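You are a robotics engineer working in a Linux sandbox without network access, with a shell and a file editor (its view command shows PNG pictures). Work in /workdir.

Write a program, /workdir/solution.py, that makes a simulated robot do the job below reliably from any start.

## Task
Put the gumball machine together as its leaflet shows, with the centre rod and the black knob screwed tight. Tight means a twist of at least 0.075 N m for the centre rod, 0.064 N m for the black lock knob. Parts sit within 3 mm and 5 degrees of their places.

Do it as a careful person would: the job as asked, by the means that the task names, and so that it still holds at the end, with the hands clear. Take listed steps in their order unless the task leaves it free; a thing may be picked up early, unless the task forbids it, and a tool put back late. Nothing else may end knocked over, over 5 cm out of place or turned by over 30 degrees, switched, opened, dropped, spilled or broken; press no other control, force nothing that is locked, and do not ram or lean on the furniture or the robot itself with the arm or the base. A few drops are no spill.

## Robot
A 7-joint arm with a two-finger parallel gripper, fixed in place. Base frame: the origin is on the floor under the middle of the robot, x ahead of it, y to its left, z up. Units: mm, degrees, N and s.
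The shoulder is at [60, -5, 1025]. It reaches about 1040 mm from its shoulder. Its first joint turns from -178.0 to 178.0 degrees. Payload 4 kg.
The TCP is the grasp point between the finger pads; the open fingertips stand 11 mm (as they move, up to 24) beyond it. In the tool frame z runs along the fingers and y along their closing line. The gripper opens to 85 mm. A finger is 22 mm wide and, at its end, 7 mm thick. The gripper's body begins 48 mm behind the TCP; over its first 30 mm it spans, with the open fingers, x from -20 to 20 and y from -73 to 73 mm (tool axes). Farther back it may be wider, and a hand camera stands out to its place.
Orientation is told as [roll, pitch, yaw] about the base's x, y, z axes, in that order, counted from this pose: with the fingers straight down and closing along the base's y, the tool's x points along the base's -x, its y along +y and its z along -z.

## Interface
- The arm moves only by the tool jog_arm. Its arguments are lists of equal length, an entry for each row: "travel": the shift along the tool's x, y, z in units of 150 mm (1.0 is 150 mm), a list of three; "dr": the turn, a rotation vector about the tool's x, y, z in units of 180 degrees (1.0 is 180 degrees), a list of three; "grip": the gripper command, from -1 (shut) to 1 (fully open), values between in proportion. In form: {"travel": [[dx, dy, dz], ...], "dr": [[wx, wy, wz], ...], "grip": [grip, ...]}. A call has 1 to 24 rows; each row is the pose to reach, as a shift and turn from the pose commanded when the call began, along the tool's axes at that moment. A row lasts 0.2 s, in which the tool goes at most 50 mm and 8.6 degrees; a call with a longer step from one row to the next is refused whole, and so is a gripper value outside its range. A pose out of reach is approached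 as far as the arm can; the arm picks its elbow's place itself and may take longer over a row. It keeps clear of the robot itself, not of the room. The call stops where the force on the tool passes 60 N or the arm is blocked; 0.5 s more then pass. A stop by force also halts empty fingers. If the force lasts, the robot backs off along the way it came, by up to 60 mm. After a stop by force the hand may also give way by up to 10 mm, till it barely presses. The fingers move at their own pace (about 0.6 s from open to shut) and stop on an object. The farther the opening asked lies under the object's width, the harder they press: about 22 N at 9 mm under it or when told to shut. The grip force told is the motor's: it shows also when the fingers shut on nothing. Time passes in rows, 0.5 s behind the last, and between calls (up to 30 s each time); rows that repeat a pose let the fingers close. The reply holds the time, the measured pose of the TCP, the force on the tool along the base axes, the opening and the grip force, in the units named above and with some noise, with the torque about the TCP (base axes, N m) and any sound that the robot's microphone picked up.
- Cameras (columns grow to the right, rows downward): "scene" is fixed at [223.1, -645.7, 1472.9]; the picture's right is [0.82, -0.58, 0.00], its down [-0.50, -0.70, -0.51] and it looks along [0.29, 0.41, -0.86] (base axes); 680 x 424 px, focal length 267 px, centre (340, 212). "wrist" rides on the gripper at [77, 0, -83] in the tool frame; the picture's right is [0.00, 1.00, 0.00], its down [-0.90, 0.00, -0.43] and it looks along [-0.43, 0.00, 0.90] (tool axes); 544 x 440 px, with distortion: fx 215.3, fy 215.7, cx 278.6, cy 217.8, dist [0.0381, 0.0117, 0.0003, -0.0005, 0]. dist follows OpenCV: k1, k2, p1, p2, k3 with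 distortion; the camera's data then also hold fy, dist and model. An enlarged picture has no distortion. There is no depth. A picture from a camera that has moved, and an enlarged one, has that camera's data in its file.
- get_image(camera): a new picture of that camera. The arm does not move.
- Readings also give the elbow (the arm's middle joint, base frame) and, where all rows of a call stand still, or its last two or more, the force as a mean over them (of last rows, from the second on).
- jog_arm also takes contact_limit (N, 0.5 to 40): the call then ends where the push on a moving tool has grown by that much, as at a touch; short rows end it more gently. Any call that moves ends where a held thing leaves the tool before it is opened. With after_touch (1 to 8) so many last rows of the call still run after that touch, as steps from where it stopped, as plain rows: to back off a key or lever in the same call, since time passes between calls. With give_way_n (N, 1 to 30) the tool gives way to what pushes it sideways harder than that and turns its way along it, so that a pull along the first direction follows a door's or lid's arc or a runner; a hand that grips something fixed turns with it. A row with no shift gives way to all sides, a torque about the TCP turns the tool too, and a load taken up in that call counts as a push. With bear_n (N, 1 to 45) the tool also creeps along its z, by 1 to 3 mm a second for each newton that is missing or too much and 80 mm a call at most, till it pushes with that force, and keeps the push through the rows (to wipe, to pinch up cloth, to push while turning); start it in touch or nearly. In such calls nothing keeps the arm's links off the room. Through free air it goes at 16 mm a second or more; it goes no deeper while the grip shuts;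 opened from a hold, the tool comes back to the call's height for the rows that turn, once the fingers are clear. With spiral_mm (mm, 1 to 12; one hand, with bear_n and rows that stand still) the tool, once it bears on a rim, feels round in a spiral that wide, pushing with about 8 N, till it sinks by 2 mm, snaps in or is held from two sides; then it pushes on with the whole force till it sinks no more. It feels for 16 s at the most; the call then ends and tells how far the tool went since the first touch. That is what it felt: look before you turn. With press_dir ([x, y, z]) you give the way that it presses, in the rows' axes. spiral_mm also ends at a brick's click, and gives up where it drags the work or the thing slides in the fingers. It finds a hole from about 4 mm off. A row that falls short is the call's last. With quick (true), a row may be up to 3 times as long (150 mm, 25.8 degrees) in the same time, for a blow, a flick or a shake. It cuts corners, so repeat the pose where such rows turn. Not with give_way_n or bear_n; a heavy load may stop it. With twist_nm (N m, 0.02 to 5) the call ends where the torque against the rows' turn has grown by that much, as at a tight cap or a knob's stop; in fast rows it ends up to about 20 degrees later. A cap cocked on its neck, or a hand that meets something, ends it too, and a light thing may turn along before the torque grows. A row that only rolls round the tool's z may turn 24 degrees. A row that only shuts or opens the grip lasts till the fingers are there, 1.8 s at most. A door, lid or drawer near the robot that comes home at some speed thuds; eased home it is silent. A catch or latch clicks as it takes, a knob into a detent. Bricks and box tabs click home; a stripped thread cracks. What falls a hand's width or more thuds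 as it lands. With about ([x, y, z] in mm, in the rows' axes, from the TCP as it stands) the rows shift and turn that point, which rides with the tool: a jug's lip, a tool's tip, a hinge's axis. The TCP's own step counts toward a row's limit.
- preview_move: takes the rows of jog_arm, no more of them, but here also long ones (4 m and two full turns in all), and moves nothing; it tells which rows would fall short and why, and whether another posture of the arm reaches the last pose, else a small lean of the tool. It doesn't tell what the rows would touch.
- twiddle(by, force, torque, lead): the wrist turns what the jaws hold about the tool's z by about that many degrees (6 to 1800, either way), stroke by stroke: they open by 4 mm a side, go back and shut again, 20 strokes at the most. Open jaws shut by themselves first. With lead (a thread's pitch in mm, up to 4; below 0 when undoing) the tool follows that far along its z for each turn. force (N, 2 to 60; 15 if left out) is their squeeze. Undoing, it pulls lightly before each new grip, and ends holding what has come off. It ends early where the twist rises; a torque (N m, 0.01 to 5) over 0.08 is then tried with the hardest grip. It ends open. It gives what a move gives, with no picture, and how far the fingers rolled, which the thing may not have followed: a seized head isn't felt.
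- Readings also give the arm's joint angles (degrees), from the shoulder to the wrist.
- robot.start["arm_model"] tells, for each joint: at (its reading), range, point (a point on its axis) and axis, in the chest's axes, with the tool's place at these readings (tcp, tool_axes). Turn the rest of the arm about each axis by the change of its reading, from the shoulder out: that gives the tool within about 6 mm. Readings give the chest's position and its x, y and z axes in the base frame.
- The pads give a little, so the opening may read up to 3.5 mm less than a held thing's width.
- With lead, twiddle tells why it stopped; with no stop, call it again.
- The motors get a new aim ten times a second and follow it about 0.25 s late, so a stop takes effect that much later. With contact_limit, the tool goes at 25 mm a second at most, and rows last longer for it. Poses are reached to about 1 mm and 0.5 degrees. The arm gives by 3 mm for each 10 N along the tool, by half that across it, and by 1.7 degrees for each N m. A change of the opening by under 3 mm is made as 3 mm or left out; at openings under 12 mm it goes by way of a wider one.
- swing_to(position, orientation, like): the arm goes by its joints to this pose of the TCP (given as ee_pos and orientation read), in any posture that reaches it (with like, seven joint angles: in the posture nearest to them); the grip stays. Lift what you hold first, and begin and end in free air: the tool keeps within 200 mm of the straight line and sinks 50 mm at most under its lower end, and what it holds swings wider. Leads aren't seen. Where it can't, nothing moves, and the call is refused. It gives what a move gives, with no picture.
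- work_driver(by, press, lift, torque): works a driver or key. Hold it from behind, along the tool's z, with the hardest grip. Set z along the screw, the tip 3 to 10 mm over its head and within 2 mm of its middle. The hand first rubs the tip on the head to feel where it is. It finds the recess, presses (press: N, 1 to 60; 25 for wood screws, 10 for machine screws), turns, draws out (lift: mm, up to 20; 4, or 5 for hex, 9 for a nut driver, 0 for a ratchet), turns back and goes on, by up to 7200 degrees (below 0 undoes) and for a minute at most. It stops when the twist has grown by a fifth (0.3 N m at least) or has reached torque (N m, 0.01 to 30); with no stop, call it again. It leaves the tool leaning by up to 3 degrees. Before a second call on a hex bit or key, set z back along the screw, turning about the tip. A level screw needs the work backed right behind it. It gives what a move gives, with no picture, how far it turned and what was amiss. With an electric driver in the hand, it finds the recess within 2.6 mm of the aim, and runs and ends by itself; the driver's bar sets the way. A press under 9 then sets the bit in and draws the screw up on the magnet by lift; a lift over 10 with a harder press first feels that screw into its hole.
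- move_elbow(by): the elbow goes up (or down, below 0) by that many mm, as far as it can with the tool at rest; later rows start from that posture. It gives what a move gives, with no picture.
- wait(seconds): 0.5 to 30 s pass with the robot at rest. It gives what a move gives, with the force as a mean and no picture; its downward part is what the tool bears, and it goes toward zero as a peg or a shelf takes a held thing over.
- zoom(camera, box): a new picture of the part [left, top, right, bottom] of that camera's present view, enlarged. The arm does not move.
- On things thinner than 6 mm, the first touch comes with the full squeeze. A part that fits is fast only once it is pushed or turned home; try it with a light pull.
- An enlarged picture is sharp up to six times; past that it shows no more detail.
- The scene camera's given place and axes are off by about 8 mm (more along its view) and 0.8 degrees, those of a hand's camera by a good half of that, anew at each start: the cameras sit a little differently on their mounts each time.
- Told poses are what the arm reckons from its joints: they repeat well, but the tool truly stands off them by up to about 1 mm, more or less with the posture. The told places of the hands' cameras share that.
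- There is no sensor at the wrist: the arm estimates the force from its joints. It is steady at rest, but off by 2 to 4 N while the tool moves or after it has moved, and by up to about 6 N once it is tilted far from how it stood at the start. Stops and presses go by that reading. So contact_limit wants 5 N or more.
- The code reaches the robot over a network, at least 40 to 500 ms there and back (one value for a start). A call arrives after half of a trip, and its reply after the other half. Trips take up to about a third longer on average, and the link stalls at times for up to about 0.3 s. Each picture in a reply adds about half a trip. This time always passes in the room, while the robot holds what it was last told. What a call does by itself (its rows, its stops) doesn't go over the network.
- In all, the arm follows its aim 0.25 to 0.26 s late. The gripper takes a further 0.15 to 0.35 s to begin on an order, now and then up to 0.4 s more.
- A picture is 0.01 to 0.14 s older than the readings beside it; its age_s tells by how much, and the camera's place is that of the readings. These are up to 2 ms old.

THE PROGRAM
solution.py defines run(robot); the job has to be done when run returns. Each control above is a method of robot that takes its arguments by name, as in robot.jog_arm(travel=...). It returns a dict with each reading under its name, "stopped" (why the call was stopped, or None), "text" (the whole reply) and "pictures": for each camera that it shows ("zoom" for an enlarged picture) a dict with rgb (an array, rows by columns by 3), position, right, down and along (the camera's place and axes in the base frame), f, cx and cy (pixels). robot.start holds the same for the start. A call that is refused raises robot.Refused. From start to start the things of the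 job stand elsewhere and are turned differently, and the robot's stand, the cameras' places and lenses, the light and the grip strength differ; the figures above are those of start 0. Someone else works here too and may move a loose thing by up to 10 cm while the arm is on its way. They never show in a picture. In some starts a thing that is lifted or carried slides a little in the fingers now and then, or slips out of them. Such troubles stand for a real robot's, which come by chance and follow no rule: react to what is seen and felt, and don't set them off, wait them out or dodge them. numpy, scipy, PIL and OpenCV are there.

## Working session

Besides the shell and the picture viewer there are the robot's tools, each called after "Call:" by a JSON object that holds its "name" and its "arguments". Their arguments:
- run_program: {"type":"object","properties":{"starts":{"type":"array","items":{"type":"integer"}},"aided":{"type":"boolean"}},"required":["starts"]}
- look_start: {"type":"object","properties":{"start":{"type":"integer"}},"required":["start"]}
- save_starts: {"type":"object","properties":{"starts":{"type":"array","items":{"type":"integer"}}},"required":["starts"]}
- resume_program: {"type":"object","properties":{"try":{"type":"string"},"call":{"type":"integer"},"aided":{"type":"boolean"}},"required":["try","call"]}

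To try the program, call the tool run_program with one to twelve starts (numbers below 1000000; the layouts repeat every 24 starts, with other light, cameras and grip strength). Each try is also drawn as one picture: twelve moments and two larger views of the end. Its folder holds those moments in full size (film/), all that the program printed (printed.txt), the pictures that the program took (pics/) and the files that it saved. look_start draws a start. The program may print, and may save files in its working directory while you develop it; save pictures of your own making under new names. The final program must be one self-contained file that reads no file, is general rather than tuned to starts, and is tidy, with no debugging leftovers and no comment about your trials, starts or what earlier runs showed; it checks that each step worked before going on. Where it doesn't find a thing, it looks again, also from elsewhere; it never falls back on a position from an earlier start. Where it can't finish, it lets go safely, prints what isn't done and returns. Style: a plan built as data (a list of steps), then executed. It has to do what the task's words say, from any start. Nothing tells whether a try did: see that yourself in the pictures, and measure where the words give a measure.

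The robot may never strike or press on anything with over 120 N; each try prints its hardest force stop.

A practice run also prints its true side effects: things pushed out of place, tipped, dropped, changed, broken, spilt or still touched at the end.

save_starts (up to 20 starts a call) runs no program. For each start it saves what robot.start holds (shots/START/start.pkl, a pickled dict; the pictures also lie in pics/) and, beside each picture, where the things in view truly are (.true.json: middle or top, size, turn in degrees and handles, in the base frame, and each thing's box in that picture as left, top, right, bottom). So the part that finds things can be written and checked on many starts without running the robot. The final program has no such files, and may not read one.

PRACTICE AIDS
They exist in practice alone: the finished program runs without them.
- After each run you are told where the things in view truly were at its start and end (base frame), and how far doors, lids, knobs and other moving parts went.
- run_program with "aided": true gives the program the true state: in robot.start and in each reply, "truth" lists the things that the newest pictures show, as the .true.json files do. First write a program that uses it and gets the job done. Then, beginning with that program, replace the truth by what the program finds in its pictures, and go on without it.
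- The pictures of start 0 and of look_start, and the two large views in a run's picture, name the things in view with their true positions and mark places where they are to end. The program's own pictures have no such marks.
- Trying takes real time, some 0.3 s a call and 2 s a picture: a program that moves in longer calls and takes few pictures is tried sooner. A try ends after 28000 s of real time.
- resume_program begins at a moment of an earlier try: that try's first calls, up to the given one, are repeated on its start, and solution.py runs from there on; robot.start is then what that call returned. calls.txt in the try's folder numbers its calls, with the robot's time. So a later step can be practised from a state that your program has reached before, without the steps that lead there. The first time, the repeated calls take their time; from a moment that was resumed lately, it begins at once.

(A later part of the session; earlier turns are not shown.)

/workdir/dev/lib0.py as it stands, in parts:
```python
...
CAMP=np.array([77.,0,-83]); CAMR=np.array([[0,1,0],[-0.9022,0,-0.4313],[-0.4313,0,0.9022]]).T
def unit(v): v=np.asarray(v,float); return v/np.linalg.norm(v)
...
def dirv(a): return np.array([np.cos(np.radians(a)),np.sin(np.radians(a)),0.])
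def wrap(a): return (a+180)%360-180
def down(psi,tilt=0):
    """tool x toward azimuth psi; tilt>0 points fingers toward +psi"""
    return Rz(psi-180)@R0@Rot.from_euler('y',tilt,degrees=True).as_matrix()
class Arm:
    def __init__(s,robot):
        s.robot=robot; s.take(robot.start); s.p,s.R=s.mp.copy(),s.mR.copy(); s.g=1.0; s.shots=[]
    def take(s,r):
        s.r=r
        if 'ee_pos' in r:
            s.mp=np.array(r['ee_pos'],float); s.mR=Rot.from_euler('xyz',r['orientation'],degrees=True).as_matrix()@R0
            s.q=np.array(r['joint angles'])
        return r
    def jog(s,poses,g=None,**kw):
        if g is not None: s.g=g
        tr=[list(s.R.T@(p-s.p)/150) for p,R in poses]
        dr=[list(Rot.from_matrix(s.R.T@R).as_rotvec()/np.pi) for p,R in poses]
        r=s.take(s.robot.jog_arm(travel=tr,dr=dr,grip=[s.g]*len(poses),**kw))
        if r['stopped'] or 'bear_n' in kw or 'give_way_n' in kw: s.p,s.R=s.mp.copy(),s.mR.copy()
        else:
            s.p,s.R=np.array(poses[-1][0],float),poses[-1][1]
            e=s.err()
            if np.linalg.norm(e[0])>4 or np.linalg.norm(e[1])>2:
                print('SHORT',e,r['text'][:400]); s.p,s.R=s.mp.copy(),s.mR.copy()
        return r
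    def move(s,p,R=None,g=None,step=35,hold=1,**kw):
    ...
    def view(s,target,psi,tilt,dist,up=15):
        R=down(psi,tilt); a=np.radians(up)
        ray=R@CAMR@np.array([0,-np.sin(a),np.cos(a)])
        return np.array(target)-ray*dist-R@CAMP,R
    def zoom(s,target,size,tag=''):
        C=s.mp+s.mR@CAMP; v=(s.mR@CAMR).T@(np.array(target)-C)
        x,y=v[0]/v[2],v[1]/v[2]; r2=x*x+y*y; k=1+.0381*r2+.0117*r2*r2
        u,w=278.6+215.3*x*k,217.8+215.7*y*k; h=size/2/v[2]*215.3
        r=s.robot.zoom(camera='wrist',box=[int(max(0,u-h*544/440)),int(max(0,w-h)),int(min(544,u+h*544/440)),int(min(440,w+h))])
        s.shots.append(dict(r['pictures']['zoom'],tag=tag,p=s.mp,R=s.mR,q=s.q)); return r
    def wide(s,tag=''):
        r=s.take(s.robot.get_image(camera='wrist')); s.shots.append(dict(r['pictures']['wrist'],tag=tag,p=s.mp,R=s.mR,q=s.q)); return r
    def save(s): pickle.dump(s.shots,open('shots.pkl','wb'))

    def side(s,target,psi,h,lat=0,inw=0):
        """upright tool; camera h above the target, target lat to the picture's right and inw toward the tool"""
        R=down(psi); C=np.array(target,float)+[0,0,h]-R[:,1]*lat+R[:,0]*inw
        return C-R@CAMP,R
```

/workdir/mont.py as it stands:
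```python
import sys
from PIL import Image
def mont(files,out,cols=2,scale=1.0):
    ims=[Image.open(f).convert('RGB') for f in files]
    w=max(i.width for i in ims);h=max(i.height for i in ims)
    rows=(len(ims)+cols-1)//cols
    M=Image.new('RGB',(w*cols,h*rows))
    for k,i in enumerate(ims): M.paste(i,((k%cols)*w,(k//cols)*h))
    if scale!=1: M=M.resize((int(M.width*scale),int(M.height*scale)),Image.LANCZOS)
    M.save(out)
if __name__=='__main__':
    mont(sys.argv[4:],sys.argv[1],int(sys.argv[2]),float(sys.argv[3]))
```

```bash
cd /workdir; python3 - <<'EOF'
s=open('dev/lib0.py').read()
s=s.replace("print('SHORT',e,r['text'][:400]);","print('SHORT',e,[l for l in r['text'].split('\\n') if 'reach' in l]); r['stopped']='short';")
s=s.replace("class Arm:",'''class Kin:
    def __init__(s,st):
        m=st['arm_model']; s.at=np.array(m['at']); s.rng=np.array(m['range']); o=np.array(st['chest position'])
        s.pt=np.array(m['point'])+o; s.ax=np.array([unit(a) for a in m['axis']]); s.tcp=np.array(m['tcp'])+o; s.R=np.array(m['tool_axes']).T
    def fk(s,q):
        R,t,ax,pt=np.eye(3),np.zeros(3),[],[]
        for a,c,d in zip(s.ax,s.pt,np.radians(q-s.at)):
            ax.append(R@a); pt.append(R@c+t); Ri=cv2.Rodrigues(a*d)[0]; t=t+R@(c-Ri@c); R=R@Ri
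        p=R@s.tcp+t; ax=np.array(ax)
        return p,R@s.R,np.vstack([np.cross(ax,p-np.array(pt)).T,ax.T*300])
    def ik(s,p,R):
        w=p-R[:,2]*309.5; az=np.degrees(np.arctan2(w[1],w[0]-60)); psi=np.degrees(np.arctan2(R[0,1],-R[1,1]))+180
        psi=np.degrees(np.arctan2(R[1,1],R[0,1]))+90
        q=np.array([az,45,0,70,0,65,wrap(psi-az)])
        for _ in range(40):
            pp,RR,J=s.fk(q); e=np.r_[p-pp,cv2.Rodrigues(R@RR.T)[0].ravel()*300]; J[:,2]=0
            if np.linalg.norm(e)<.2: q[6]=wrap(q[6]); return q
            d=np.degrees(J.T@np.linalg.solve(J@J.T+np.eye(6)*30,e)); q=q+d*min(1,20/abs(d).max()); q[3]=max(q[3],3)
        return None
    def ok(s,p,R):
        q=s.ik(p,R); return q is not None and q[3]>15 and 12<q[5]<110 and abs(q[6])<165
class Arm:''')
s=s.replace("s.g=1.0; s.shots=[]","s.g=1.0; s.shots=[]; s.K=Kin(robot.start)")
open('dev/lib0.py','w').write(s)
EOF
cat > dev/e2.py <<'EOF'
def run(robot):
    A=Arm(robot); T={t['name'].split()[-1]:t for t in robot.start['truth']}
    c={k:np.array(t['centre']) for k,t in T.items()}
    def go(k,psi,h,lat,inw,size,dz=0,tilt=0):
        p,R=A.side(c[k]+[0,0,dz],psi,h,lat,inw)
        if tilt: p,R=A.view(c[k]+[0,0,dz],psi,tilt,h,15)
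        C=p+R@CAMP; az=np.degrees(np.arctan2(C[1],C[0]-60))
        for t in (0,10,20,30,40,None):
            if t is None: print('skip',k,psi); return
            R2=Rot.from_rotvec(dirv(az-90)*t,degrees=True).as_matrix()@R; p2=C-R2@CAMP
            if A.K.ok(p2,R2) and A.K.ok(np.r_[p2[:2],max(p2[2],910)],R2): break
        p,R=p2,R2
        r=A.move([A.p[0],A.p[1],max(A.p[2],910)],hold=0); r=A.move([p[0],p[1],max(p[2],910)],R,hold=0)
        if r['stopped']: r=A.move([380,-450,950],down(-45)); r=A.move([p[0],p[1],max(p[2],910)],R,hold=0)
        r=A.move(p,R,hold=3)
        print(k,psi,t,p.round(),A.q,A.K.ik(p,R).round())
        try: z=A.zoom(c[k]+[0,0,dz],size,k)
        except robot.Refused as e: print(e)
    for psi in (-190,-135,-45,45,100): go('body',psi,160,0,20,150,40)
    go('body',-45,200,0,0,160,40,25); go('body',45,200,0,0,160,40,-15)
    go('body',45,200,150,20,180); go('body',45,200,-150,20,180)
    c['rail']=c['body']+[-39,38,36]
    go('rail',45,150,0,10,90); go('rail',45,150,80,10,90); go('rail',45,150,-80,10,90); go('rail',-45,150,60,10,90)
    for k,h,size in (('chute',150,80),('mechanism',170,85),('hopper',190,135),('wheel',170,110),('plate',170,120),('lid',170,90),('knob',170,50),('globe',210,160),('rod',200,150)):
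        go(k,-45,h,0,10,size); go(k,-45,h,h*.9,20,size); go(k,45,h,h*.9,20,size);  go(k,45,h,-h*.5,20,size)
    p=np.array([440,-620,1010.]); A.move([380,-450,1000],down(-45)); A.move(p,down(-45,60),hold=3); A.wide('leaf')
    for b in ([130,20,280,140],[270,20,420,140],[130,120,280,240],[270,120,420,240]): robot.zoom(camera='wrist',box=b)
    A.move([440,-520,1150],down(-45,130)); A.wide('up')
    A.save()
EOF
cat dev/lib0.py dev/e2.py > solution.py
```

```text
(no output)
```

Call:
{"name": "run_program", "arguments": {"starts": [0], "aided": true}}

```text
start 0: the program ran to its end; ended at 281 s after 206 calls; force stops 0; side effects: none; picture: runs/005_start0/film.png
truly, at the start (base frame, mm): red machine body middle [435.0, -524.0, 804.0], turned -134.0 degrees; gumball chute middle [241.0, -520.0, 761.0], turned -135.0 degrees; coin mechanism middle [349.0, -456.0, 762.0], turned 84.0 degrees; red hopper middle [537.0, -261.0, 756.0], turned -136.0 degrees; white dosing wheel middle [271.0, -719.0, 755.0], turned -135.0 degrees; silver brush plate middle [182.0, -624.0, 751.0], turned -135.0 degrees; clear globe middle [655.0, -394.0, 796.0], turned 172.0 degrees; red globe lid middle [347.0, -612.0, 757.0], turned -62.0 degrees; centre rod middle [540.0, -429.0, 812.0], turned -136.0 degrees; black lock knob middle [439.0, -315.0, 753.0], turned 93.0 degrees; grey parts tray middle [569.0, -352.0, 749.0], turned -136.0 degrees
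truly, at the end (base frame, mm): red machine body middle [435.0, -524.0, 804.0], turned -134.0 degrees; gumball chute middle [241.0, -520.0, 761.0], turned -135.0 degrees; coin mechanism middle [349.0, -456.0, 762.0], turned 84.0 degrees; red hopper middle [537.0, -261.0, 756.0], turned -136.0 degrees; white dosing wheel middle [271.0, -719.0, 755.0], turned -135.0 degrees; silver brush plate middle [182.0, -624.0, 751.0], turned -135.0 degrees; clear globe middle [655.0, -394.0, 796.0], turned 172.0 degrees; red globe lid middle [347.0, -612.0, 757.0], turned -62.0 degrees; gumball machine leaflet middle [606.0, -785.0, 873.0], turned -136.0 degrees
19.]
wheel 45 0 [ 123. -651.  842.] [-87.8  58.   -8.4  50.5   7.4  71.7 126.2] [-85.  58.   0.  51.   0.  72. 130.]
wheel 45 40 [ 307. -862.  882.] [-77.8  68.8  -9.9  32.7   6.3  39.1 119.2] [-75.  68.   0.  33.  -6.  39. 124.]
-421 is not a number from 0 to 544
plate -45 0 [ 135. -577.  838.] [-77.   47.7  11.2  73.4  -9.8  59.8  44.7] [-83.  48.   0.  73.   0.  59.  38.]
plate -45 0 [ 250. -476.  838.] [-61.9  39.9  10.7  90.1  -9.1  50.7  31.1] [-68.  40.   0.  90.   0.  50.  23.]
plate 45 0 [  34. -556.  838.] [-98.1  45.3  -9.3  79.1   7.7  56.1 132.4] [-93.  45.   0.  79.   0.  56. 138.]
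plate 45 10 [ 206. -738.  846.] [-81.3  67.4  -8.3  29.9   6.9  73.2 122.3] [-79.  67.   0.  31.  -1.  73. 125.]
lid -45 0 [ 300. -565.  844.] [-63.7  51.4   7.5  64.1  -6.4  65.   26.1] [-67.  51.   0.  64.   0.  65.  22.]
lid -45 0 [ 415. -464.  844.] [-48.9  47.5   7.5  72.4  -6.4  60.5  12.1] [-53.  48.   0.  72.   0.  60.   8.]
lid 45 0 [ 199. -544.  844.] [-82.8  45.7 -12.9  77.6  11.   57.8 112.9] [-76.  45.   0.  78.   0.  57. 121.]
lid 45 20 [ 380. -736.  856.] [-70.3  67.4 -12.2  30.9  10.1  62.5 109.3] [-67.  67.   0.  32.  -2.  62. 113.]
knob -45 0 [ 392. -268.  840.] [-33.4  31.1   8.2 107.5  -6.4  41.9   0.2] [-39.  31.   0. 107.  -0.  42.  -6.]
knob -45 0 [ 507. -167.  840.] [-16.9  36.    5.7  97.3  -4.7  46.9 -20.3] [-21.  36.   0.  97.   0.  47. -24.]
knob 45 0 [ 291. -247.  840.] [-54.5  23.5  -9.3 123.4   6.5  33.4  85.5] [-47.  23.   0. 123.  -0.  33.  92.]
knob 45 0 [ 459. -415.  840.] [-50.7  47.2  -8.1  74.3   6.8  58.9  86.6] [-46.  47.   0.  74.   0.  59.  91.]
globe -45 0 [ 608. -347.  923.] [-28.3  53.2  12.1  45.2  -9.8  82.3  -8.1] [-32.  53.   0.  45.   0.  82. -13.]
globe -45 10 [ 763. -225.  912.] [-14.7  61.4  12.5  30.3 -10.9  78.8 -24.2] [-18.  62.   0.  30.   0.  79. -27.]
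globe 45 0 [ 481. -301.  923.] [-40.8  34.7  -8.7  82.    5.7  63.8  76. ] [-36.  34.   0.  82.   0.  63.  81.]
globe 45 30 [ 725. -533.  927.] [-41.5  66.2  -8.7  24.4   5.5  59.8  83.6] [-40.  66.   0.  25.  -4.  60.  86.]
rod -45 0 [ 493. -382.  929.] [-36.4  41.6  10.4  67.3  -7.3  71.7   1.5] [-42.  42.   0.  67.   0.  71.  -3.]
rod -45 0 [ 627. -261.  929.] [-20.8  48.7  10.3  53.1  -7.9  78.7 -15.8] [-25.  49.   0.  53.   0.  78. -20.]
rod 45 0 [ 372. -342.  929.] [-55.1  27.8 -11.   93.2   6.1  59.4  87.1] [-48.  27.   0.  93.   0.  59.  93.]
rod 45 20 [ 592. -559.  932.] [-50.2  57.7  -9.6  37.9   6.8  65.   89.5] [-47.  57.   0.  38.  -3.  65.  93.]
```

```bash
cd /workdir; cat > dev/sheet.py <<'EOF'
import pickle,sys,cv2,numpy as np
def sheet(shots,idx,out,cols=3,scale=1):
    ims=[]
    for i in idx:
        im=shots[i]['rgb'].copy(); cv2.putText(im,f"{i} {shots[i].get('tag','')}",(4,16),0,.55,(255,255,0),2); ims.append(im)
    save(ims,out,cols,scale)
def save(ims,out,cols=3,scale=1):
    h=max(i.shape[0] for i in ims); w=max(i.shape[1] for i in ims)
    M=np.zeros((h*((len(ims)+cols-1)//cols),w*cols,3),np.uint8)
    for k,im in enumerate(ims): M[k//cols*h:k//cols*h+im.shape[0],k%cols*w:k%cols*w+im.shape[1]]=im
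    if scale!=1: M=cv2.resize(M,None,fx=scale,fy=scale,interpolation=cv2.INTER_AREA if scale<1 else cv2.INTER_CUBIC)
    cv2.imwrite(out,M[...,::-1])
if __name__=='__main__':
    S=pickle.load(open(sys.argv[1],'rb')); sheet(S,eval(sys.argv[2]),sys.argv[3],int(sys.argv[4]) if len(sys.argv)>4 else 3,float(sys.argv[5]) if len(sys.argv)>5 else 1)
EOF
python3 -c "
import pickle;S=pickle.load(open('runs/005_start0/shots.pkl','rb'));print([(i,s['tag'],round(s['f'])) for i,s in enumerate(S)])"; grep -n -E "skip|SHORT|STOP|not a" runs/005_start0/printed.txt | cut -c1-250; python3 dev/sheet.py runs/005_start0/shots.pkl "range(8,20)" tmp/a.png 4 0.9
```

```text
[(0, 'body', 456), (1, 'body', 456), (2, 'body', 458), (3, 'body', 456), (4, 'body', 458), (5, 'body', 536), (6, 'body', 538), (7, 'body', 481), (8, 'rail', 685), (9, 'rail', 700), (10, 'rail', 700), (11, 'rail', 705), (12, 'chute', 770), (13, 'chute', 824), (14, 'chute', 818), (15, 'chute', 812), (16, 'mechanism', 818), (17, 'mechanism', 875), (18, 'mechanism', 868), (19, 'mechanism', 855), (20, 'hopper', 577), (21, 'hopper', 613), (22, 'hopper', 609), (23, 'hopper', 605), (24, 'wheel', 634), (25, 'wheel', 674), (26, 'wheel', 674), (27, 'plate', 585), (28, 'plate', 616), (29, 'plate', 620), (30, 'plate', 548), (31, 'lid', 775), (32, 'lid', 818), (33, 'lid', 818), (34, 'lid', 639), (35, 'knob', 1399), (36, 'knob', 1454), (37, 'knob', 1475), (38, 'knob', 1458), (39, 'globe', 540), (40, 'globe', 552), (41, 'globe', 568), (42, 'globe', 390), (43, 'rod', 550), (44, 'rod', 580), (45, 'rod', 581), (46, 'rod', 457), (47, 'leaf', 215), (48, 'up', 215)]
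10:-323 is not a number from 0 to 544
31:-421 is not a number from 0 to 544
```

View /workdir/tmp/a.png

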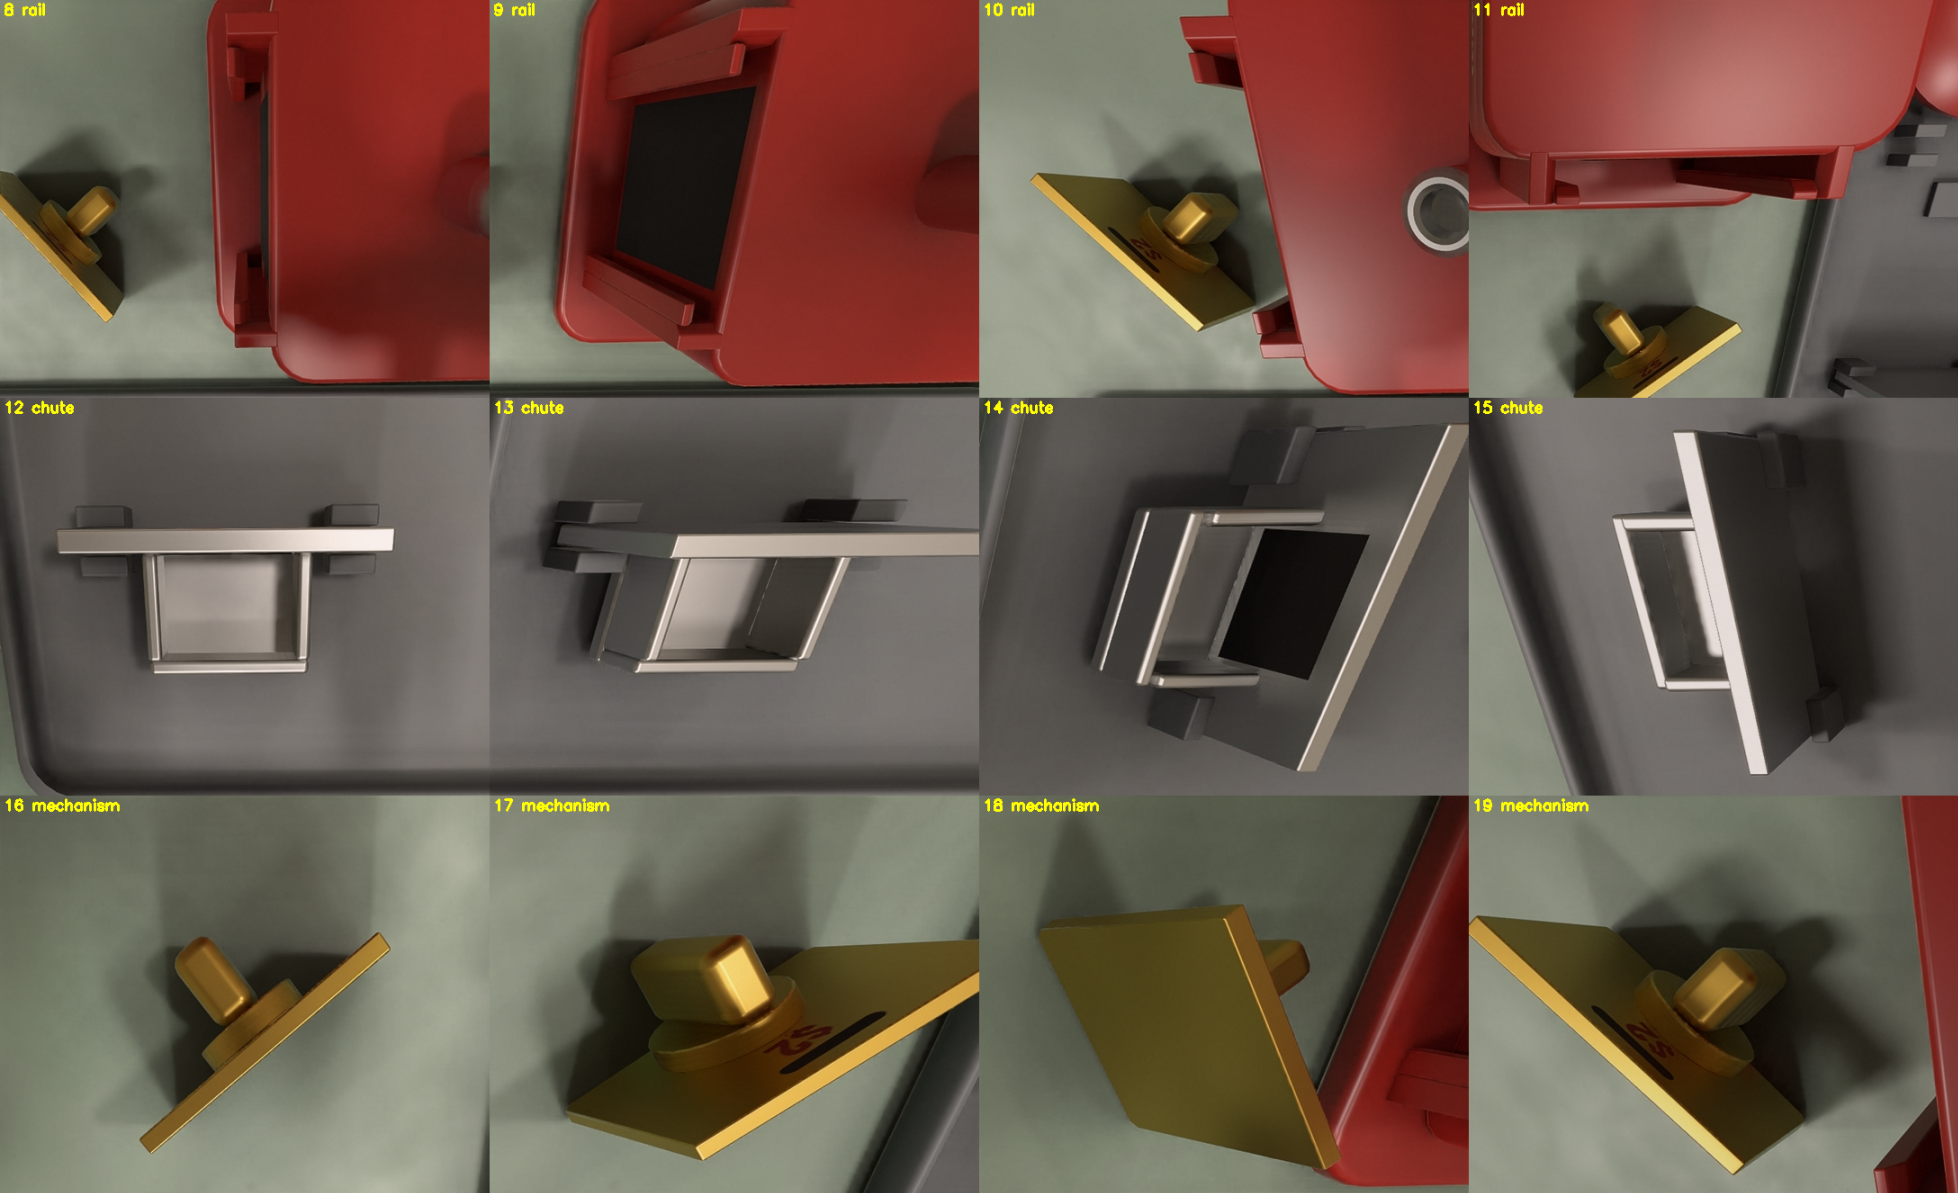

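```bash
cd /workdir; python3 dev/sheet.py runs/005_start0/shots.pkl "[20,21,24,25,27,28,31,32,35,36,39,40,41,43,44,45]" tmp/a.png 4 0.85; P=runs/005_start0/pics; python3 mont.py tmp/b.png 3 1 $(ls $P/*.png | tail -6)
```

```text
(no output)
```

View /workdir/tmp/a.png

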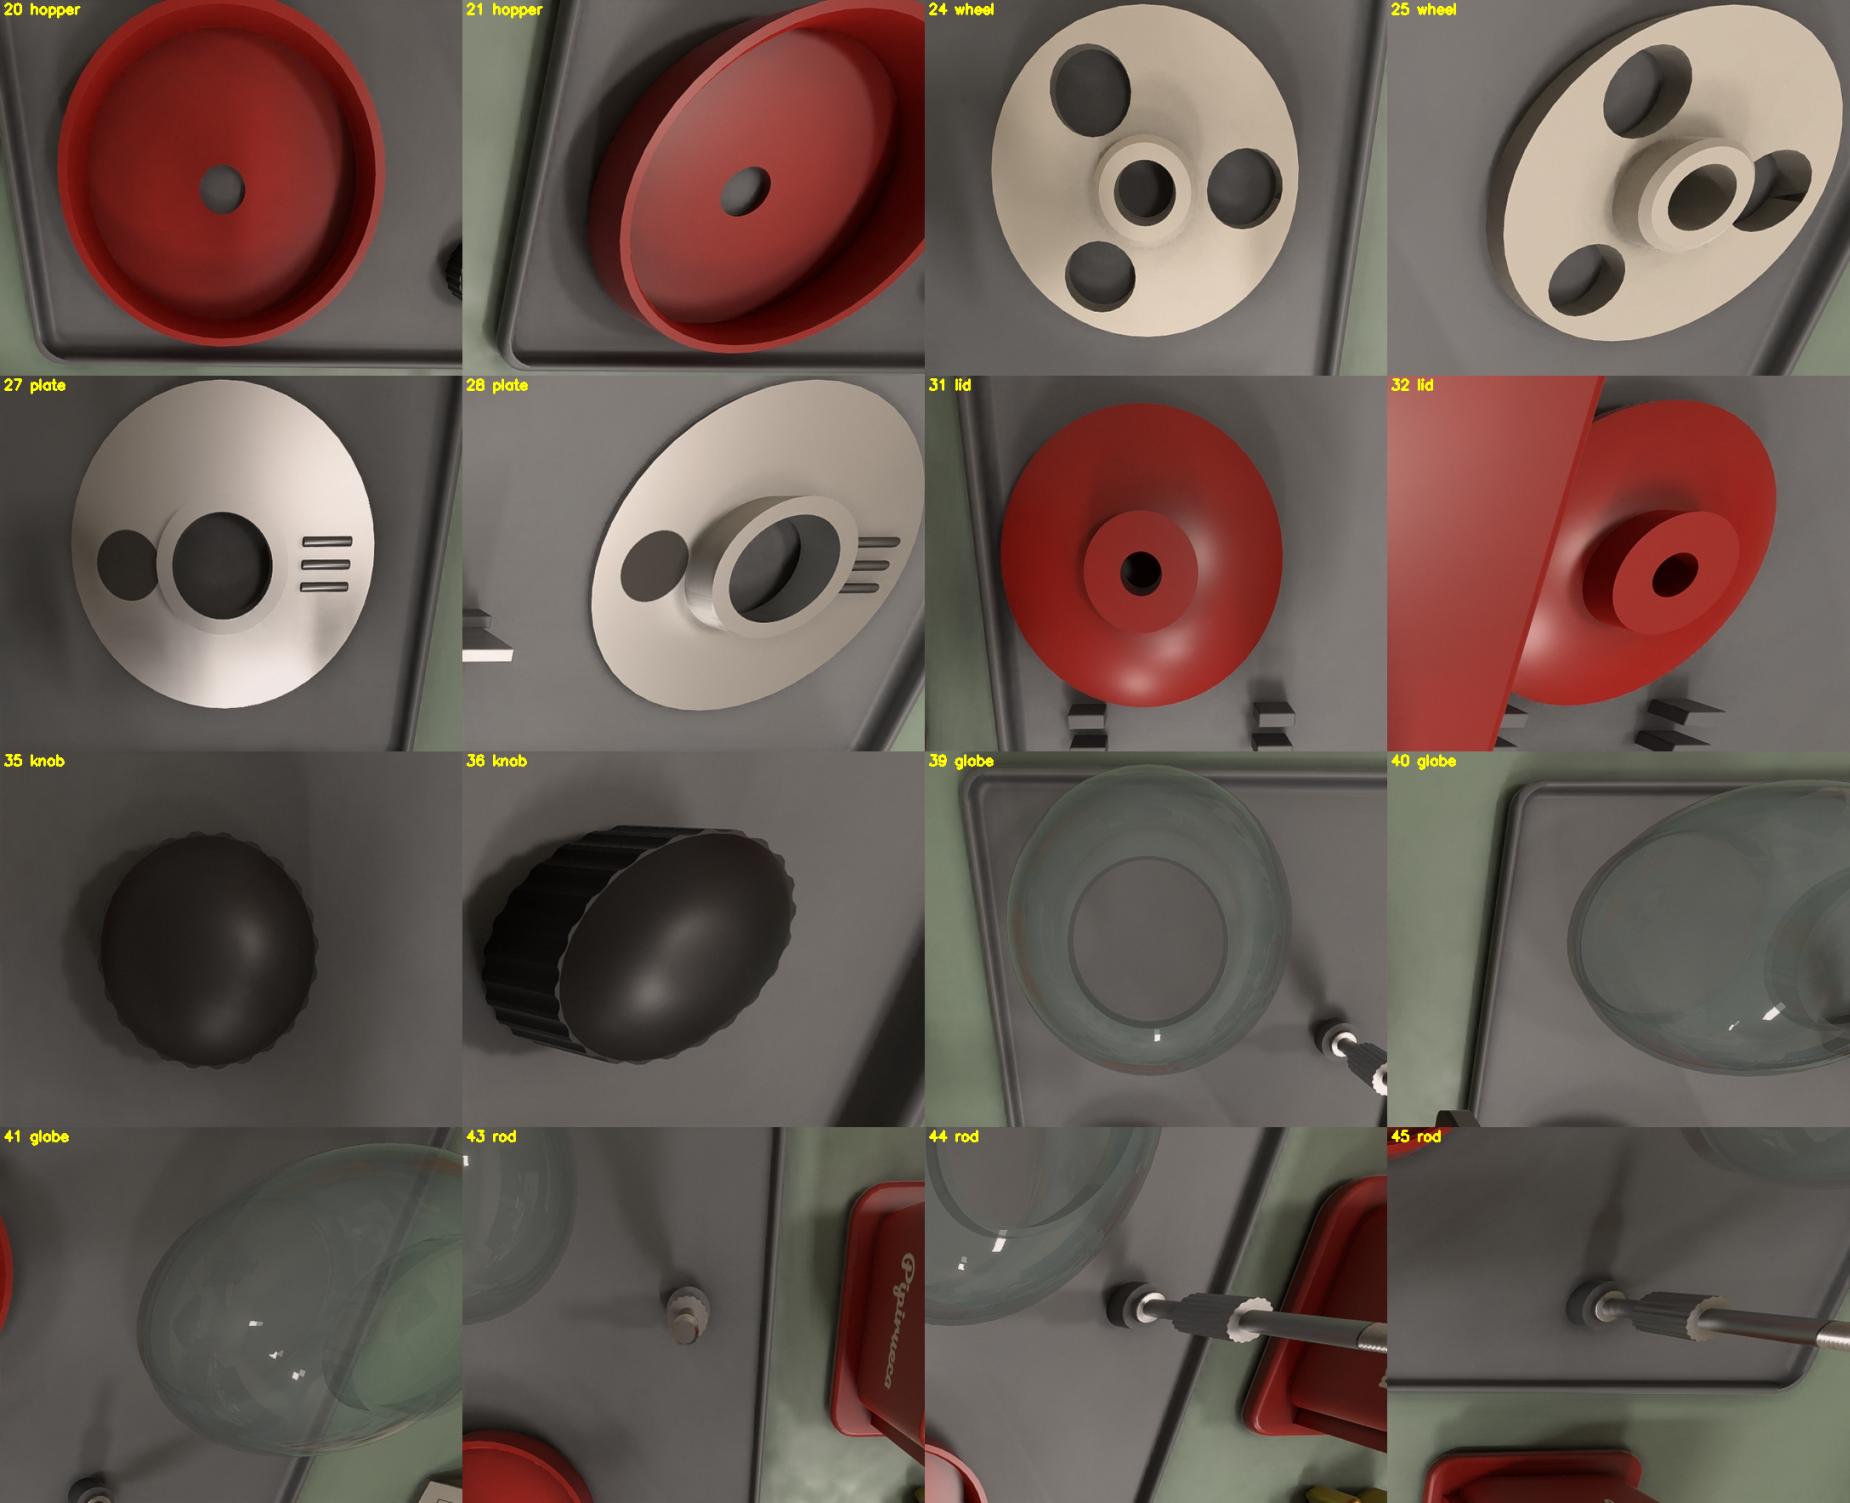

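View /workdir/tmp/b.png

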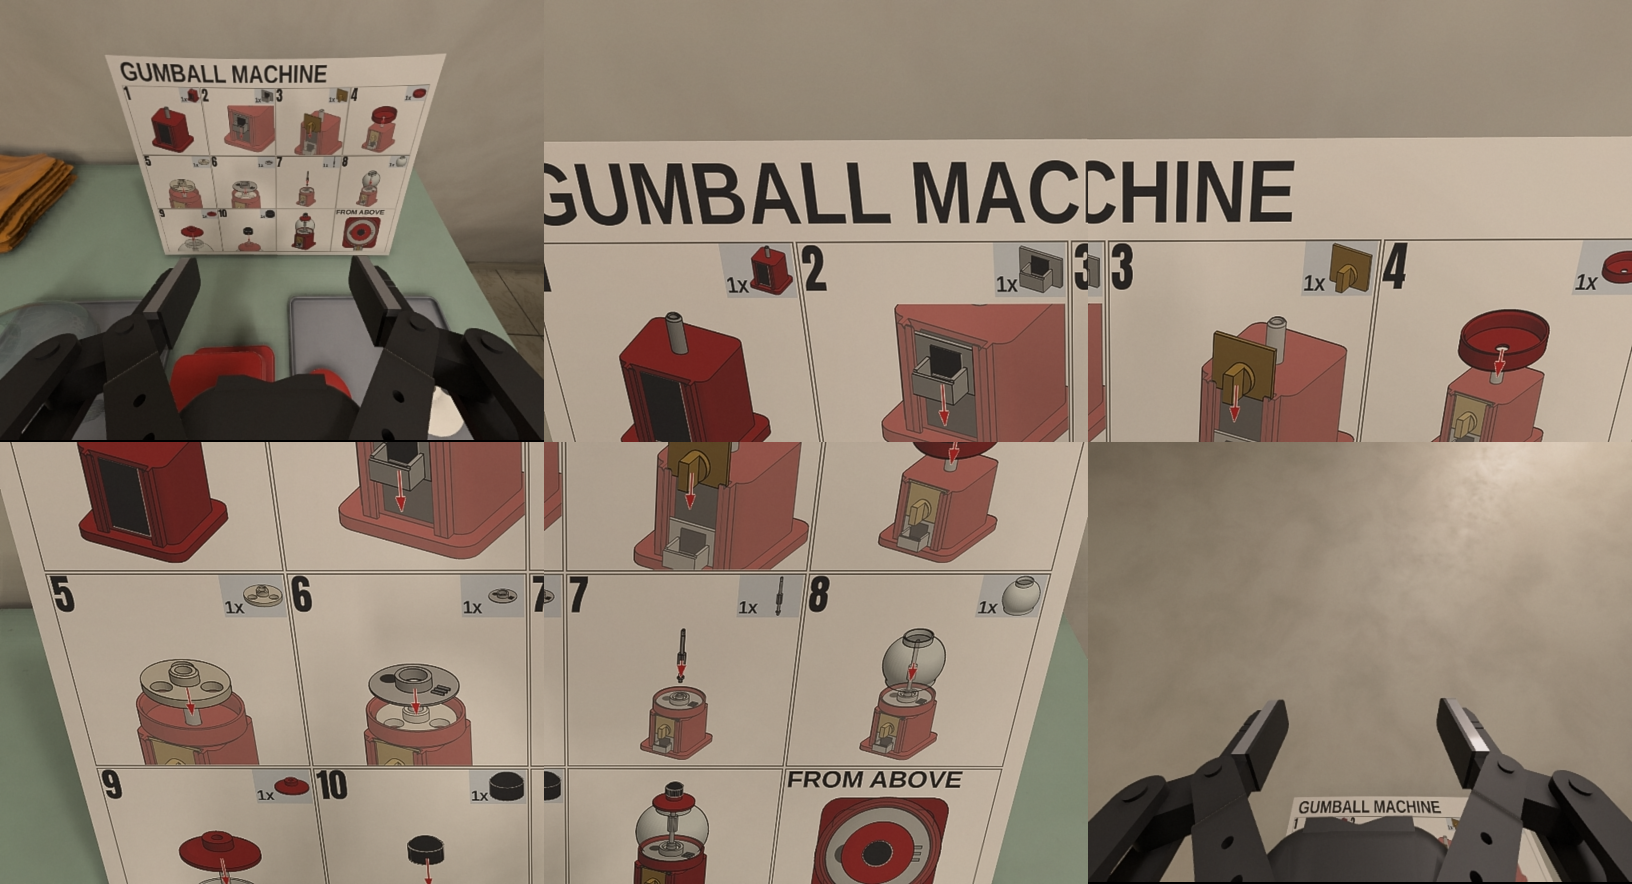

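```bash
cd /workdir; cat > dev/meas.py <<'EOF'
import numpy as np, cv2, pickle, sys
sys.path.insert(0,'dev')
from scipy.optimize import least_squares
from scipy.spatial.transform import Rotation as Rot
from sheet import save
def Rz(a): return Rot.from_euler('z',a,degrees=True).as_matrix()
def cam(s,cal):
    M=np.array([s['right'],s['down'],s['along']]).T
    u,_,vt=np.linalg.svd(M); M=u@vt
    return s['position']+M@cal[:3], M@cv2.Rodrigues(np.radians(cal[3:6]))[0]
def proj(s,P,cal):
    C,M=cam(s,cal); v=(np.atleast_2d(P)-C)@M; x,y=v[:,0]/v[:,2],v[:,1]/v[:,2]
    if 'dist' in s:
        k1,k2,p1,p2,k3=s['dist']; r=x*x+y*y; k=1+k1*r+k2*r*r+k3*r**3
        x,y=x*k+2*p1*x*y+p2*(r+2*x*x),y*k+p1*(r+2*y*y)+2*p2*x*y
    return np.c_[s['f']*x+s['cx']-.5,s.get('fy',s['f'])*y+s['cy']-.5]
def ray(s,uv,cal):
    C,M=cam(s,cal); d=M@np.array([(uv[0]+.5-s['cx'])/s['f'],(uv[1]+.5-s['cy'])/s.get('fy',s['f']),1]); return C,d/np.linalg.norm(d)
def tri(obs,cal):
    A=np.zeros((3,3));b=np.zeros(3);L=[]
    for s,uv in obs:
        C,d=ray(s,uv,cal); Q=np.eye(3)-np.outer(d,d); A+=Q;b+=Q@C;L.append((Q,C))
    X=np.linalg.solve(A,b); return X,[round(float(np.linalg.norm(Q@(X-C))),2) for Q,C in L]
def circle(c,r,n=60,a0=0,a1=360):
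    a=np.radians(a0+(np.arange(n)+.5)/n*(a1-a0)); return np.c_[np.cos(a),np.sin(a),0*a]*r+c,np.c_[-np.sin(a),np.cos(a),0*a]
def seg(a,b,n=12,m=.08):
    a,b=np.array(a,float),np.array(b,float); t=np.linspace(m,1-m,n)[:,None]; return a+(b-a)*t,np.tile((b-a)/np.linalg.norm(b-a),(n,1))
def match(s,P,T,cal,rng):
    if 'F' not in s: s['F']=cv2.GaussianBlur(np.sqrt(s['rgb'].astype(np.float32))*16,(0,0),.7)
    u=proj(s,P,cal); t=proj(s,P+T*.1,cal)-u; t/=np.linalg.norm(t,axis=1)[:,None]+1e-9; n=np.c_[-t[:,1],t[:,0]]
    k=np.arange(-rng-1,rng+1.01,.5); prof=0
    for o in (-2,-1,0,1,2):
        g=(u+t*o)[:,None]+n[:,None]*k[None,:,None]
        prof=prof+cv2.remap(s['F'],g[...,0].astype(np.float32),g[...,1].astype(np.float32),cv2.INTER_LINEAR,borderMode=cv2.BORDER_REPLICATE)/5
    G=np.linalg.norm(prof[:,2:]-prof[:,:-2],axis=2); k=k[1:-1]
    W=G*np.exp(-.5*(k/rng)**2); W[:,1:-1]*=(G[:,1:-1]>=G[:,2:])&(G[:,1:-1]>=G[:,:-2]); W[:,0]=W[:,-1]=0
    i=np.clip(W.argmax(1),1,len(k)-2); j=np.arange(len(u)); a,b,c=G[j,i-1],G[j,i],G[j,i+1]
    off=k[i]+.5*np.clip(.5*(a-c)/(a-2*b+c-1e-9),-1,1)
    h,w=s['rgb'].shape[:2]; ok=(W[j,i]>2)&(u[:,0]>3)&(u[:,0]<w-4)&(u[:,1]>3)&(u[:,1]<h-4)
    return u+n*off[:,None],n,ok
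def fit(S,model,par,free,cal,fitcal=False,ranges=(12,8,5,3,2,2),verbose=True):
    """model(par, shot index, camera position) -> list of (P,T)"""
    par=dict(par); cal=np.array(cal,float)
    def get(par,i,cal):
        L=model(par,i,cam(S[i],cal0)[0]); return np.vstack([l[0] for l in L]),np.vstack([l[1] for l in L])
    for rng in ranges:
        cal0=cal.copy()
        Ms={i:match(S[i],*get(par,i,cal),cal,rng) for i in S}
        def un(x):
            p=dict(par); p.update(zip(free,x)); return p,(x[len(free):] if fitcal else cal)
        def res(x):
            p,c=un(x); return np.concatenate([((proj(S[i],get(p,i,c)[0],c)-m[0])*m[1]).sum(1)[m[2]] for i,m in Ms.items()])
        o=least_squares(res,np.r_[[par[k] for k in free],cal if fitcal else []],loss='cauchy',f_scale=max(.5,rng/5),max_nfev=15)
        par,cal=un(o.x)
    if verbose: print({k:round(float(par[k]),2) for k in free},'cal',cal.round(2),'med',np.median(abs(o.fun)).round(2),len(o.fun))
    return par,cal
def draw(S,model,par,cal,out,cols=2,scale=1):
    ims=[]
    for i,s in S.items():
        im=cv2.resize(s['rgb'],None,fx=scale,fy=scale,interpolation=cv2.INTER_CUBIC)
        for P,T in model(par,i,cam(s,cal)[0]):
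            for u in proj(s,P,cal):
                if abs(u).max()<3000: cv2.circle(im,tuple((((u+.5)*scale-.5)*16).astype(int)),14,(0,255,255),-1,cv2.LINE_AA,4)
        cv2.putText(im,str(i),(4,16),0,.55,(255,255,0),2); ims.append(im)
    save(ims,out,cols)
EOF
cat > dev/m1.py <<'EOF'
from meas import *
A=pickle.load(open('runs/005_start0/shots.pkl','rb'))
print({k:v for k,v in A[0].items() if k!='rgb'})
# post top centre, picked as the bright ring
S={i:A[i] for i in range(7)}
def ring(s):
    r=s['rgb'].astype(int); m=((r[...,1]>130)&(r[...,0]-r[...,1]<40)).astype(np.uint8)
    u=proj(s,[435,-524,869],np.zeros(6))[0]; yy,xx=np.mgrid[:440,:544]; m[np.hypot(xx-u[0],yy-u[1])>50]=0
    ys,xs=np.nonzero(m); return u,np.array([(xs.min()+xs.max())/2,(ys.min()+ys.max())/2])
U={i:ring(S[i]) for i in S}; print(U)
save([S[i]['rgb'] for i in S],'tmp/a.png',4,.8)
EOF
PYTHONPATH=dev python3 dev/m1.py
```

```text
Traceback (most recent call last):
  File "/workdir/dev/m1.py", line 1, in <module>
    from meas import *
  File "/workdir/dev/meas.py", line 1, in <module>
    import numpy as np, cv2, pickle, sys
ModuleNotFoundError: No module named 'cv2'
```

View /workdir/tmp/a.png

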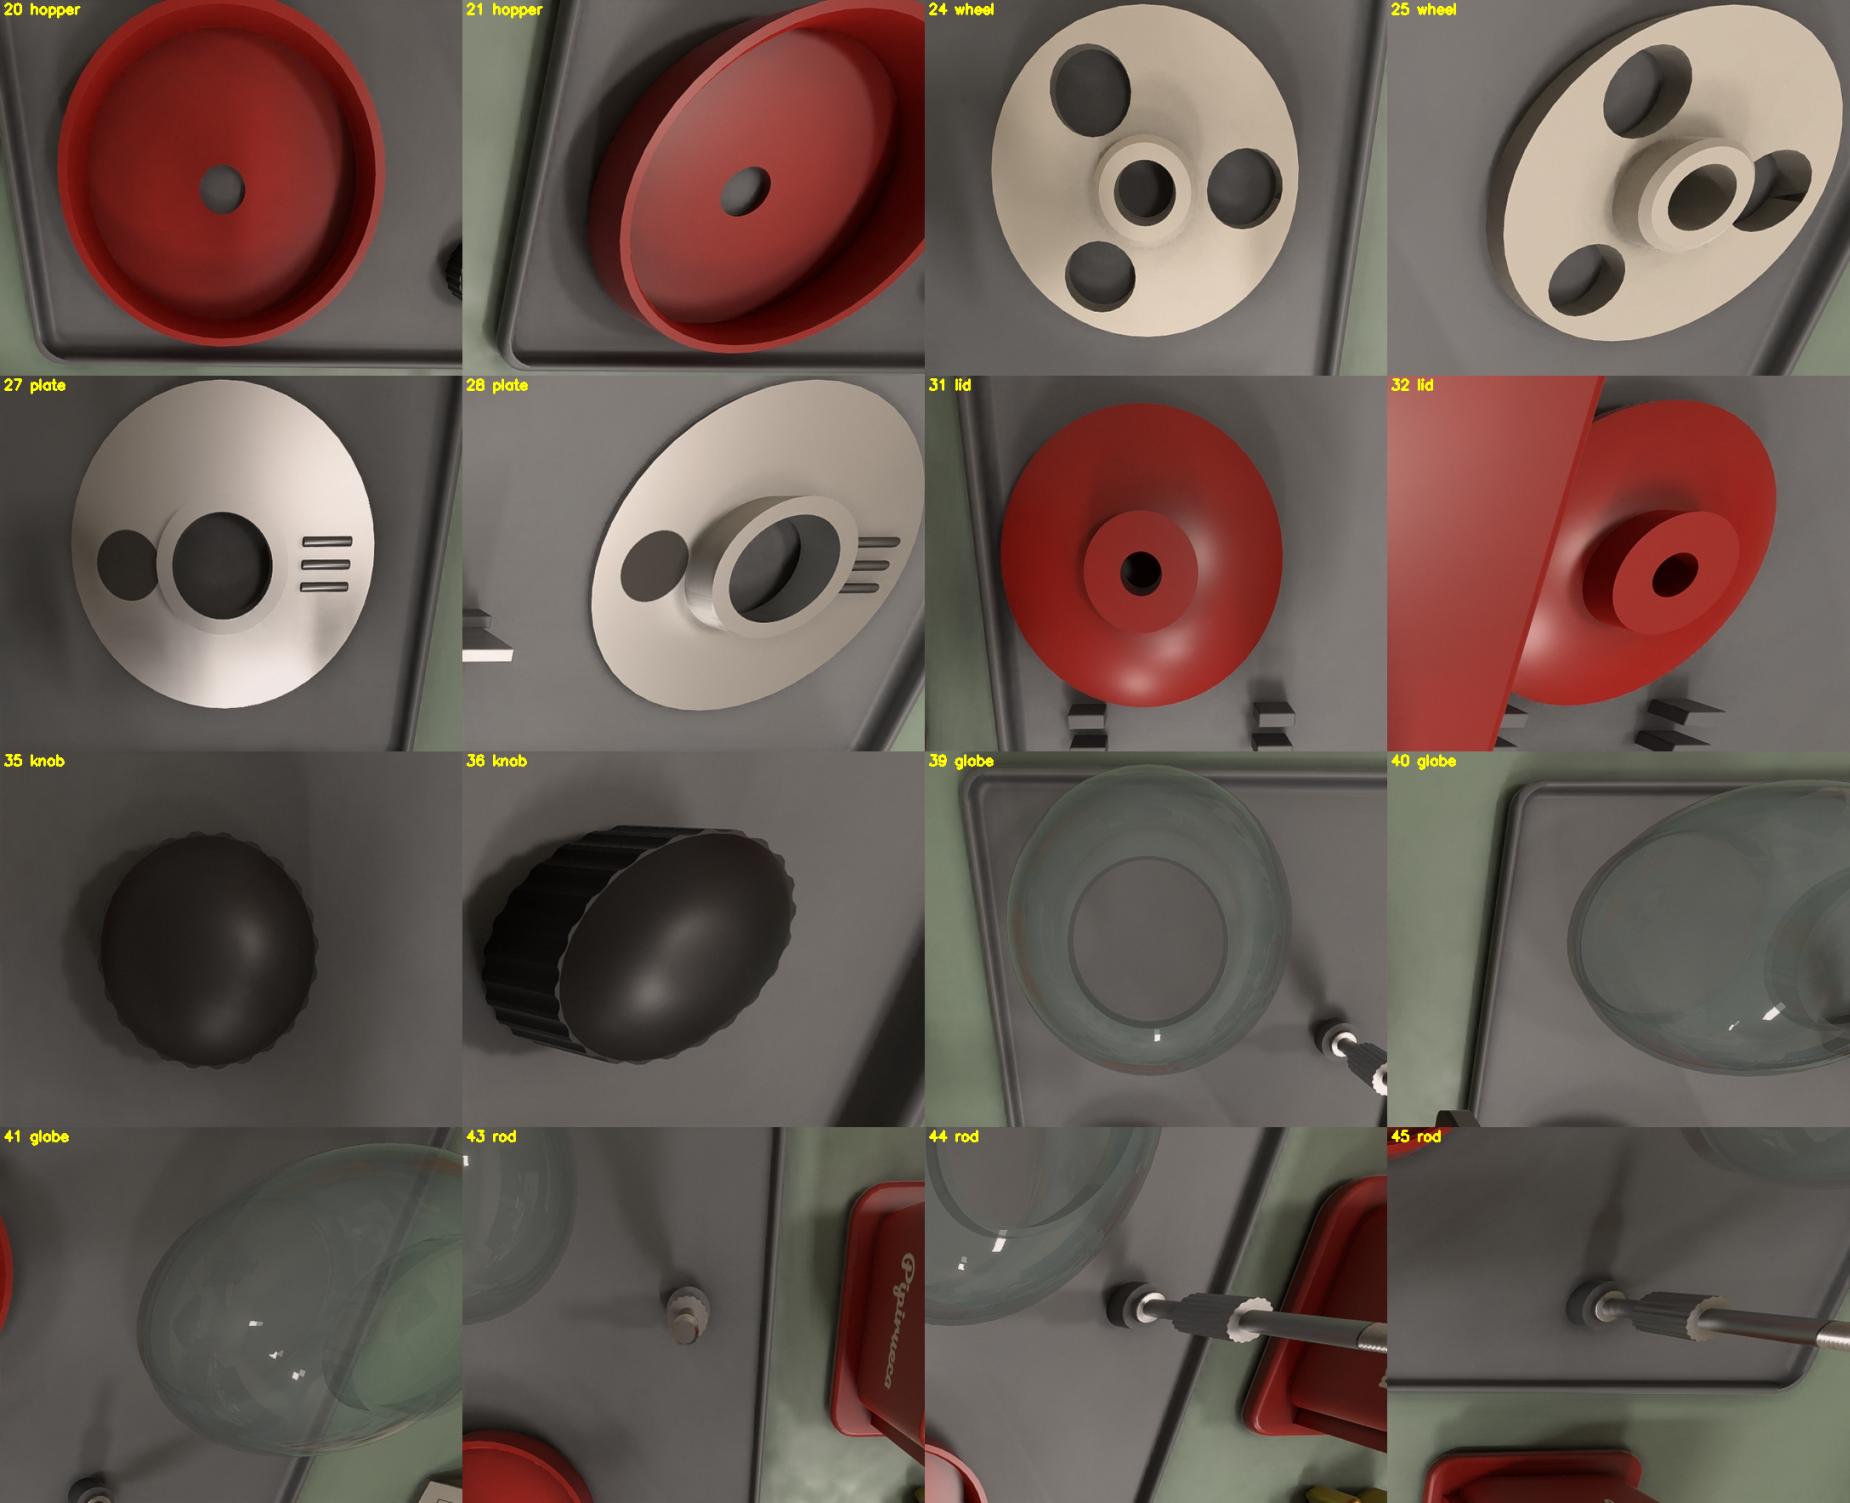

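```bash
cd /workdir; cat >> dev/m1.py <<'EOF'
def res(x): return np.concatenate([proj(S[i],x[:3],x[3:])[0]-U[i][1] for i in S]+[x[3:6]*.05,x[6:]*.5])
o=least_squares(res,[435,-524,869,0,0,0,0,0,0],loss='cauchy'); print(o.x.round(2),o.fun.round(1))
EOF
python3 dev/m1.py
```

```text
{'position': array([ 416.4, -519.6, 1003.4]), 'right': array([ 0.1701,  0.9854, -0.0033]), 'down': array([ 0.8893, -0.1521,  0.4312]), 'along': array([ 0.4244, -0.0763, -0.9022]), 'f': 455.9, 'cx': 271.9, 'cy': 368.4, 'age_s': 0.093, 'tag': 'body', 'p': array([ 491. , -533.9,  921.1]), 'R': array([[-9.85407898e-01,  1.70208462e-01, -5.94142029e-04],
       [ 1.70209499e-01,  9.85401895e-01, -3.43971548e-03],
       [ 0.00000000e+00, -3.49065142e-03, -9.99993908e-01]]), 'q': array([ -43.9,   62.8,   34.7,   27.7,  -30.4,   93.5, -130.4])}Traceback (most recent call last):
  File "/workdir/dev/m1.py", line 10, in <module>
    U={i:ring(S[i]) for i in S}; print(U)
         ~~~~^^^^^^
  File "/workdir/dev/m1.py", line 8, in ring
    u=proj(s,[435,-524,869],np.zeros(6))[0]; yy,xx=np.mgrid[:440,:544]; m[np.hypot(xx-u[0],yy-u[1])>50]=0
                                                                        ~^^^^^^^^^^^^^^^^^^^^^^^^^^^^^^
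IndexError: boolean index did not match indexed array along axis 0; size of axis is 442 but size of corresponding boolean axis is 440
```

```bash
cd /workdir; sed -i 's/np.mgrid\[:440,:544\]/np.indices(m.shape)/; /^print({k:v/d; /^save(/d' dev/m1.py; python3 dev/m1.py; cat >> dev/m1.py <<'EOF'
cal=o.x[3:]
def body(p,i,C):
    R=Rz(p['yaw']); o=np.array([p['x'],p['y'],0]); w,d,rc=p['w'],p['d'],10
    L=[circle([0,0,p['z']],p['ro'],30),circle([0,0,p['z']],p['ri'],30)]
    z=p['zt']; L+=[seg([w,-d+rc,z],[w,d-rc,z],25),seg([-w,-d+rc,z],[-w,d-rc,z],25),seg([-w+rc,d,z],[w-rc,d,z],25),seg([-w+rc,-d,z],[w-rc,-d,z],25)]
    return [(P@R.T+o,T@R.T) for P,T in L]
par=dict(x=o.x[0],y=o.x[1],z=o.x[2],yaw=-134,w=48,d=50,zt=o.x[2]-35,ro=5.7,ri=4.5)
draw({i:S[i] for i in (0,2,3,5)},body,par,cal,'tmp/a.png',2,1)
EOF
python3 dev/m1.py >/dev/null
```

```text
{0: (array([268.83739717, 224.45154194]), array([258.5, 239. ])), 1: (array([271.89994234, 222.6819953 ]), array([261.5, 217.5])), 2: (array([277.75904442, 228.21767114]), array([260. , 222.5])), 3: (array([272.04797252, 233.46380479]), array([259.5, 230.5])), 4: (array([268.16545335, 231.52757784]), array([270., 239.])), 5: (array([276.70778277, 198.24171618]), array([260. , 194.5])), 6: (array([272.75759775, 257.34345663]), array([272., 253.]))}
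[ 4.3515e+02 -5.2454e+02  8.6761e+02  6.7700e+00  1.7000e-01  1.1300e+00
 -1.9000e-01 -2.0300e+00  3.8000e-01] [  0.  -17.5  -0.1   0.3  10.2  -0.1   6.    0.   -9.9  -9.3  13.9   0.
  -0.2   0.    0.3   0.    0.1  -0.1  -1.    0.2]
```

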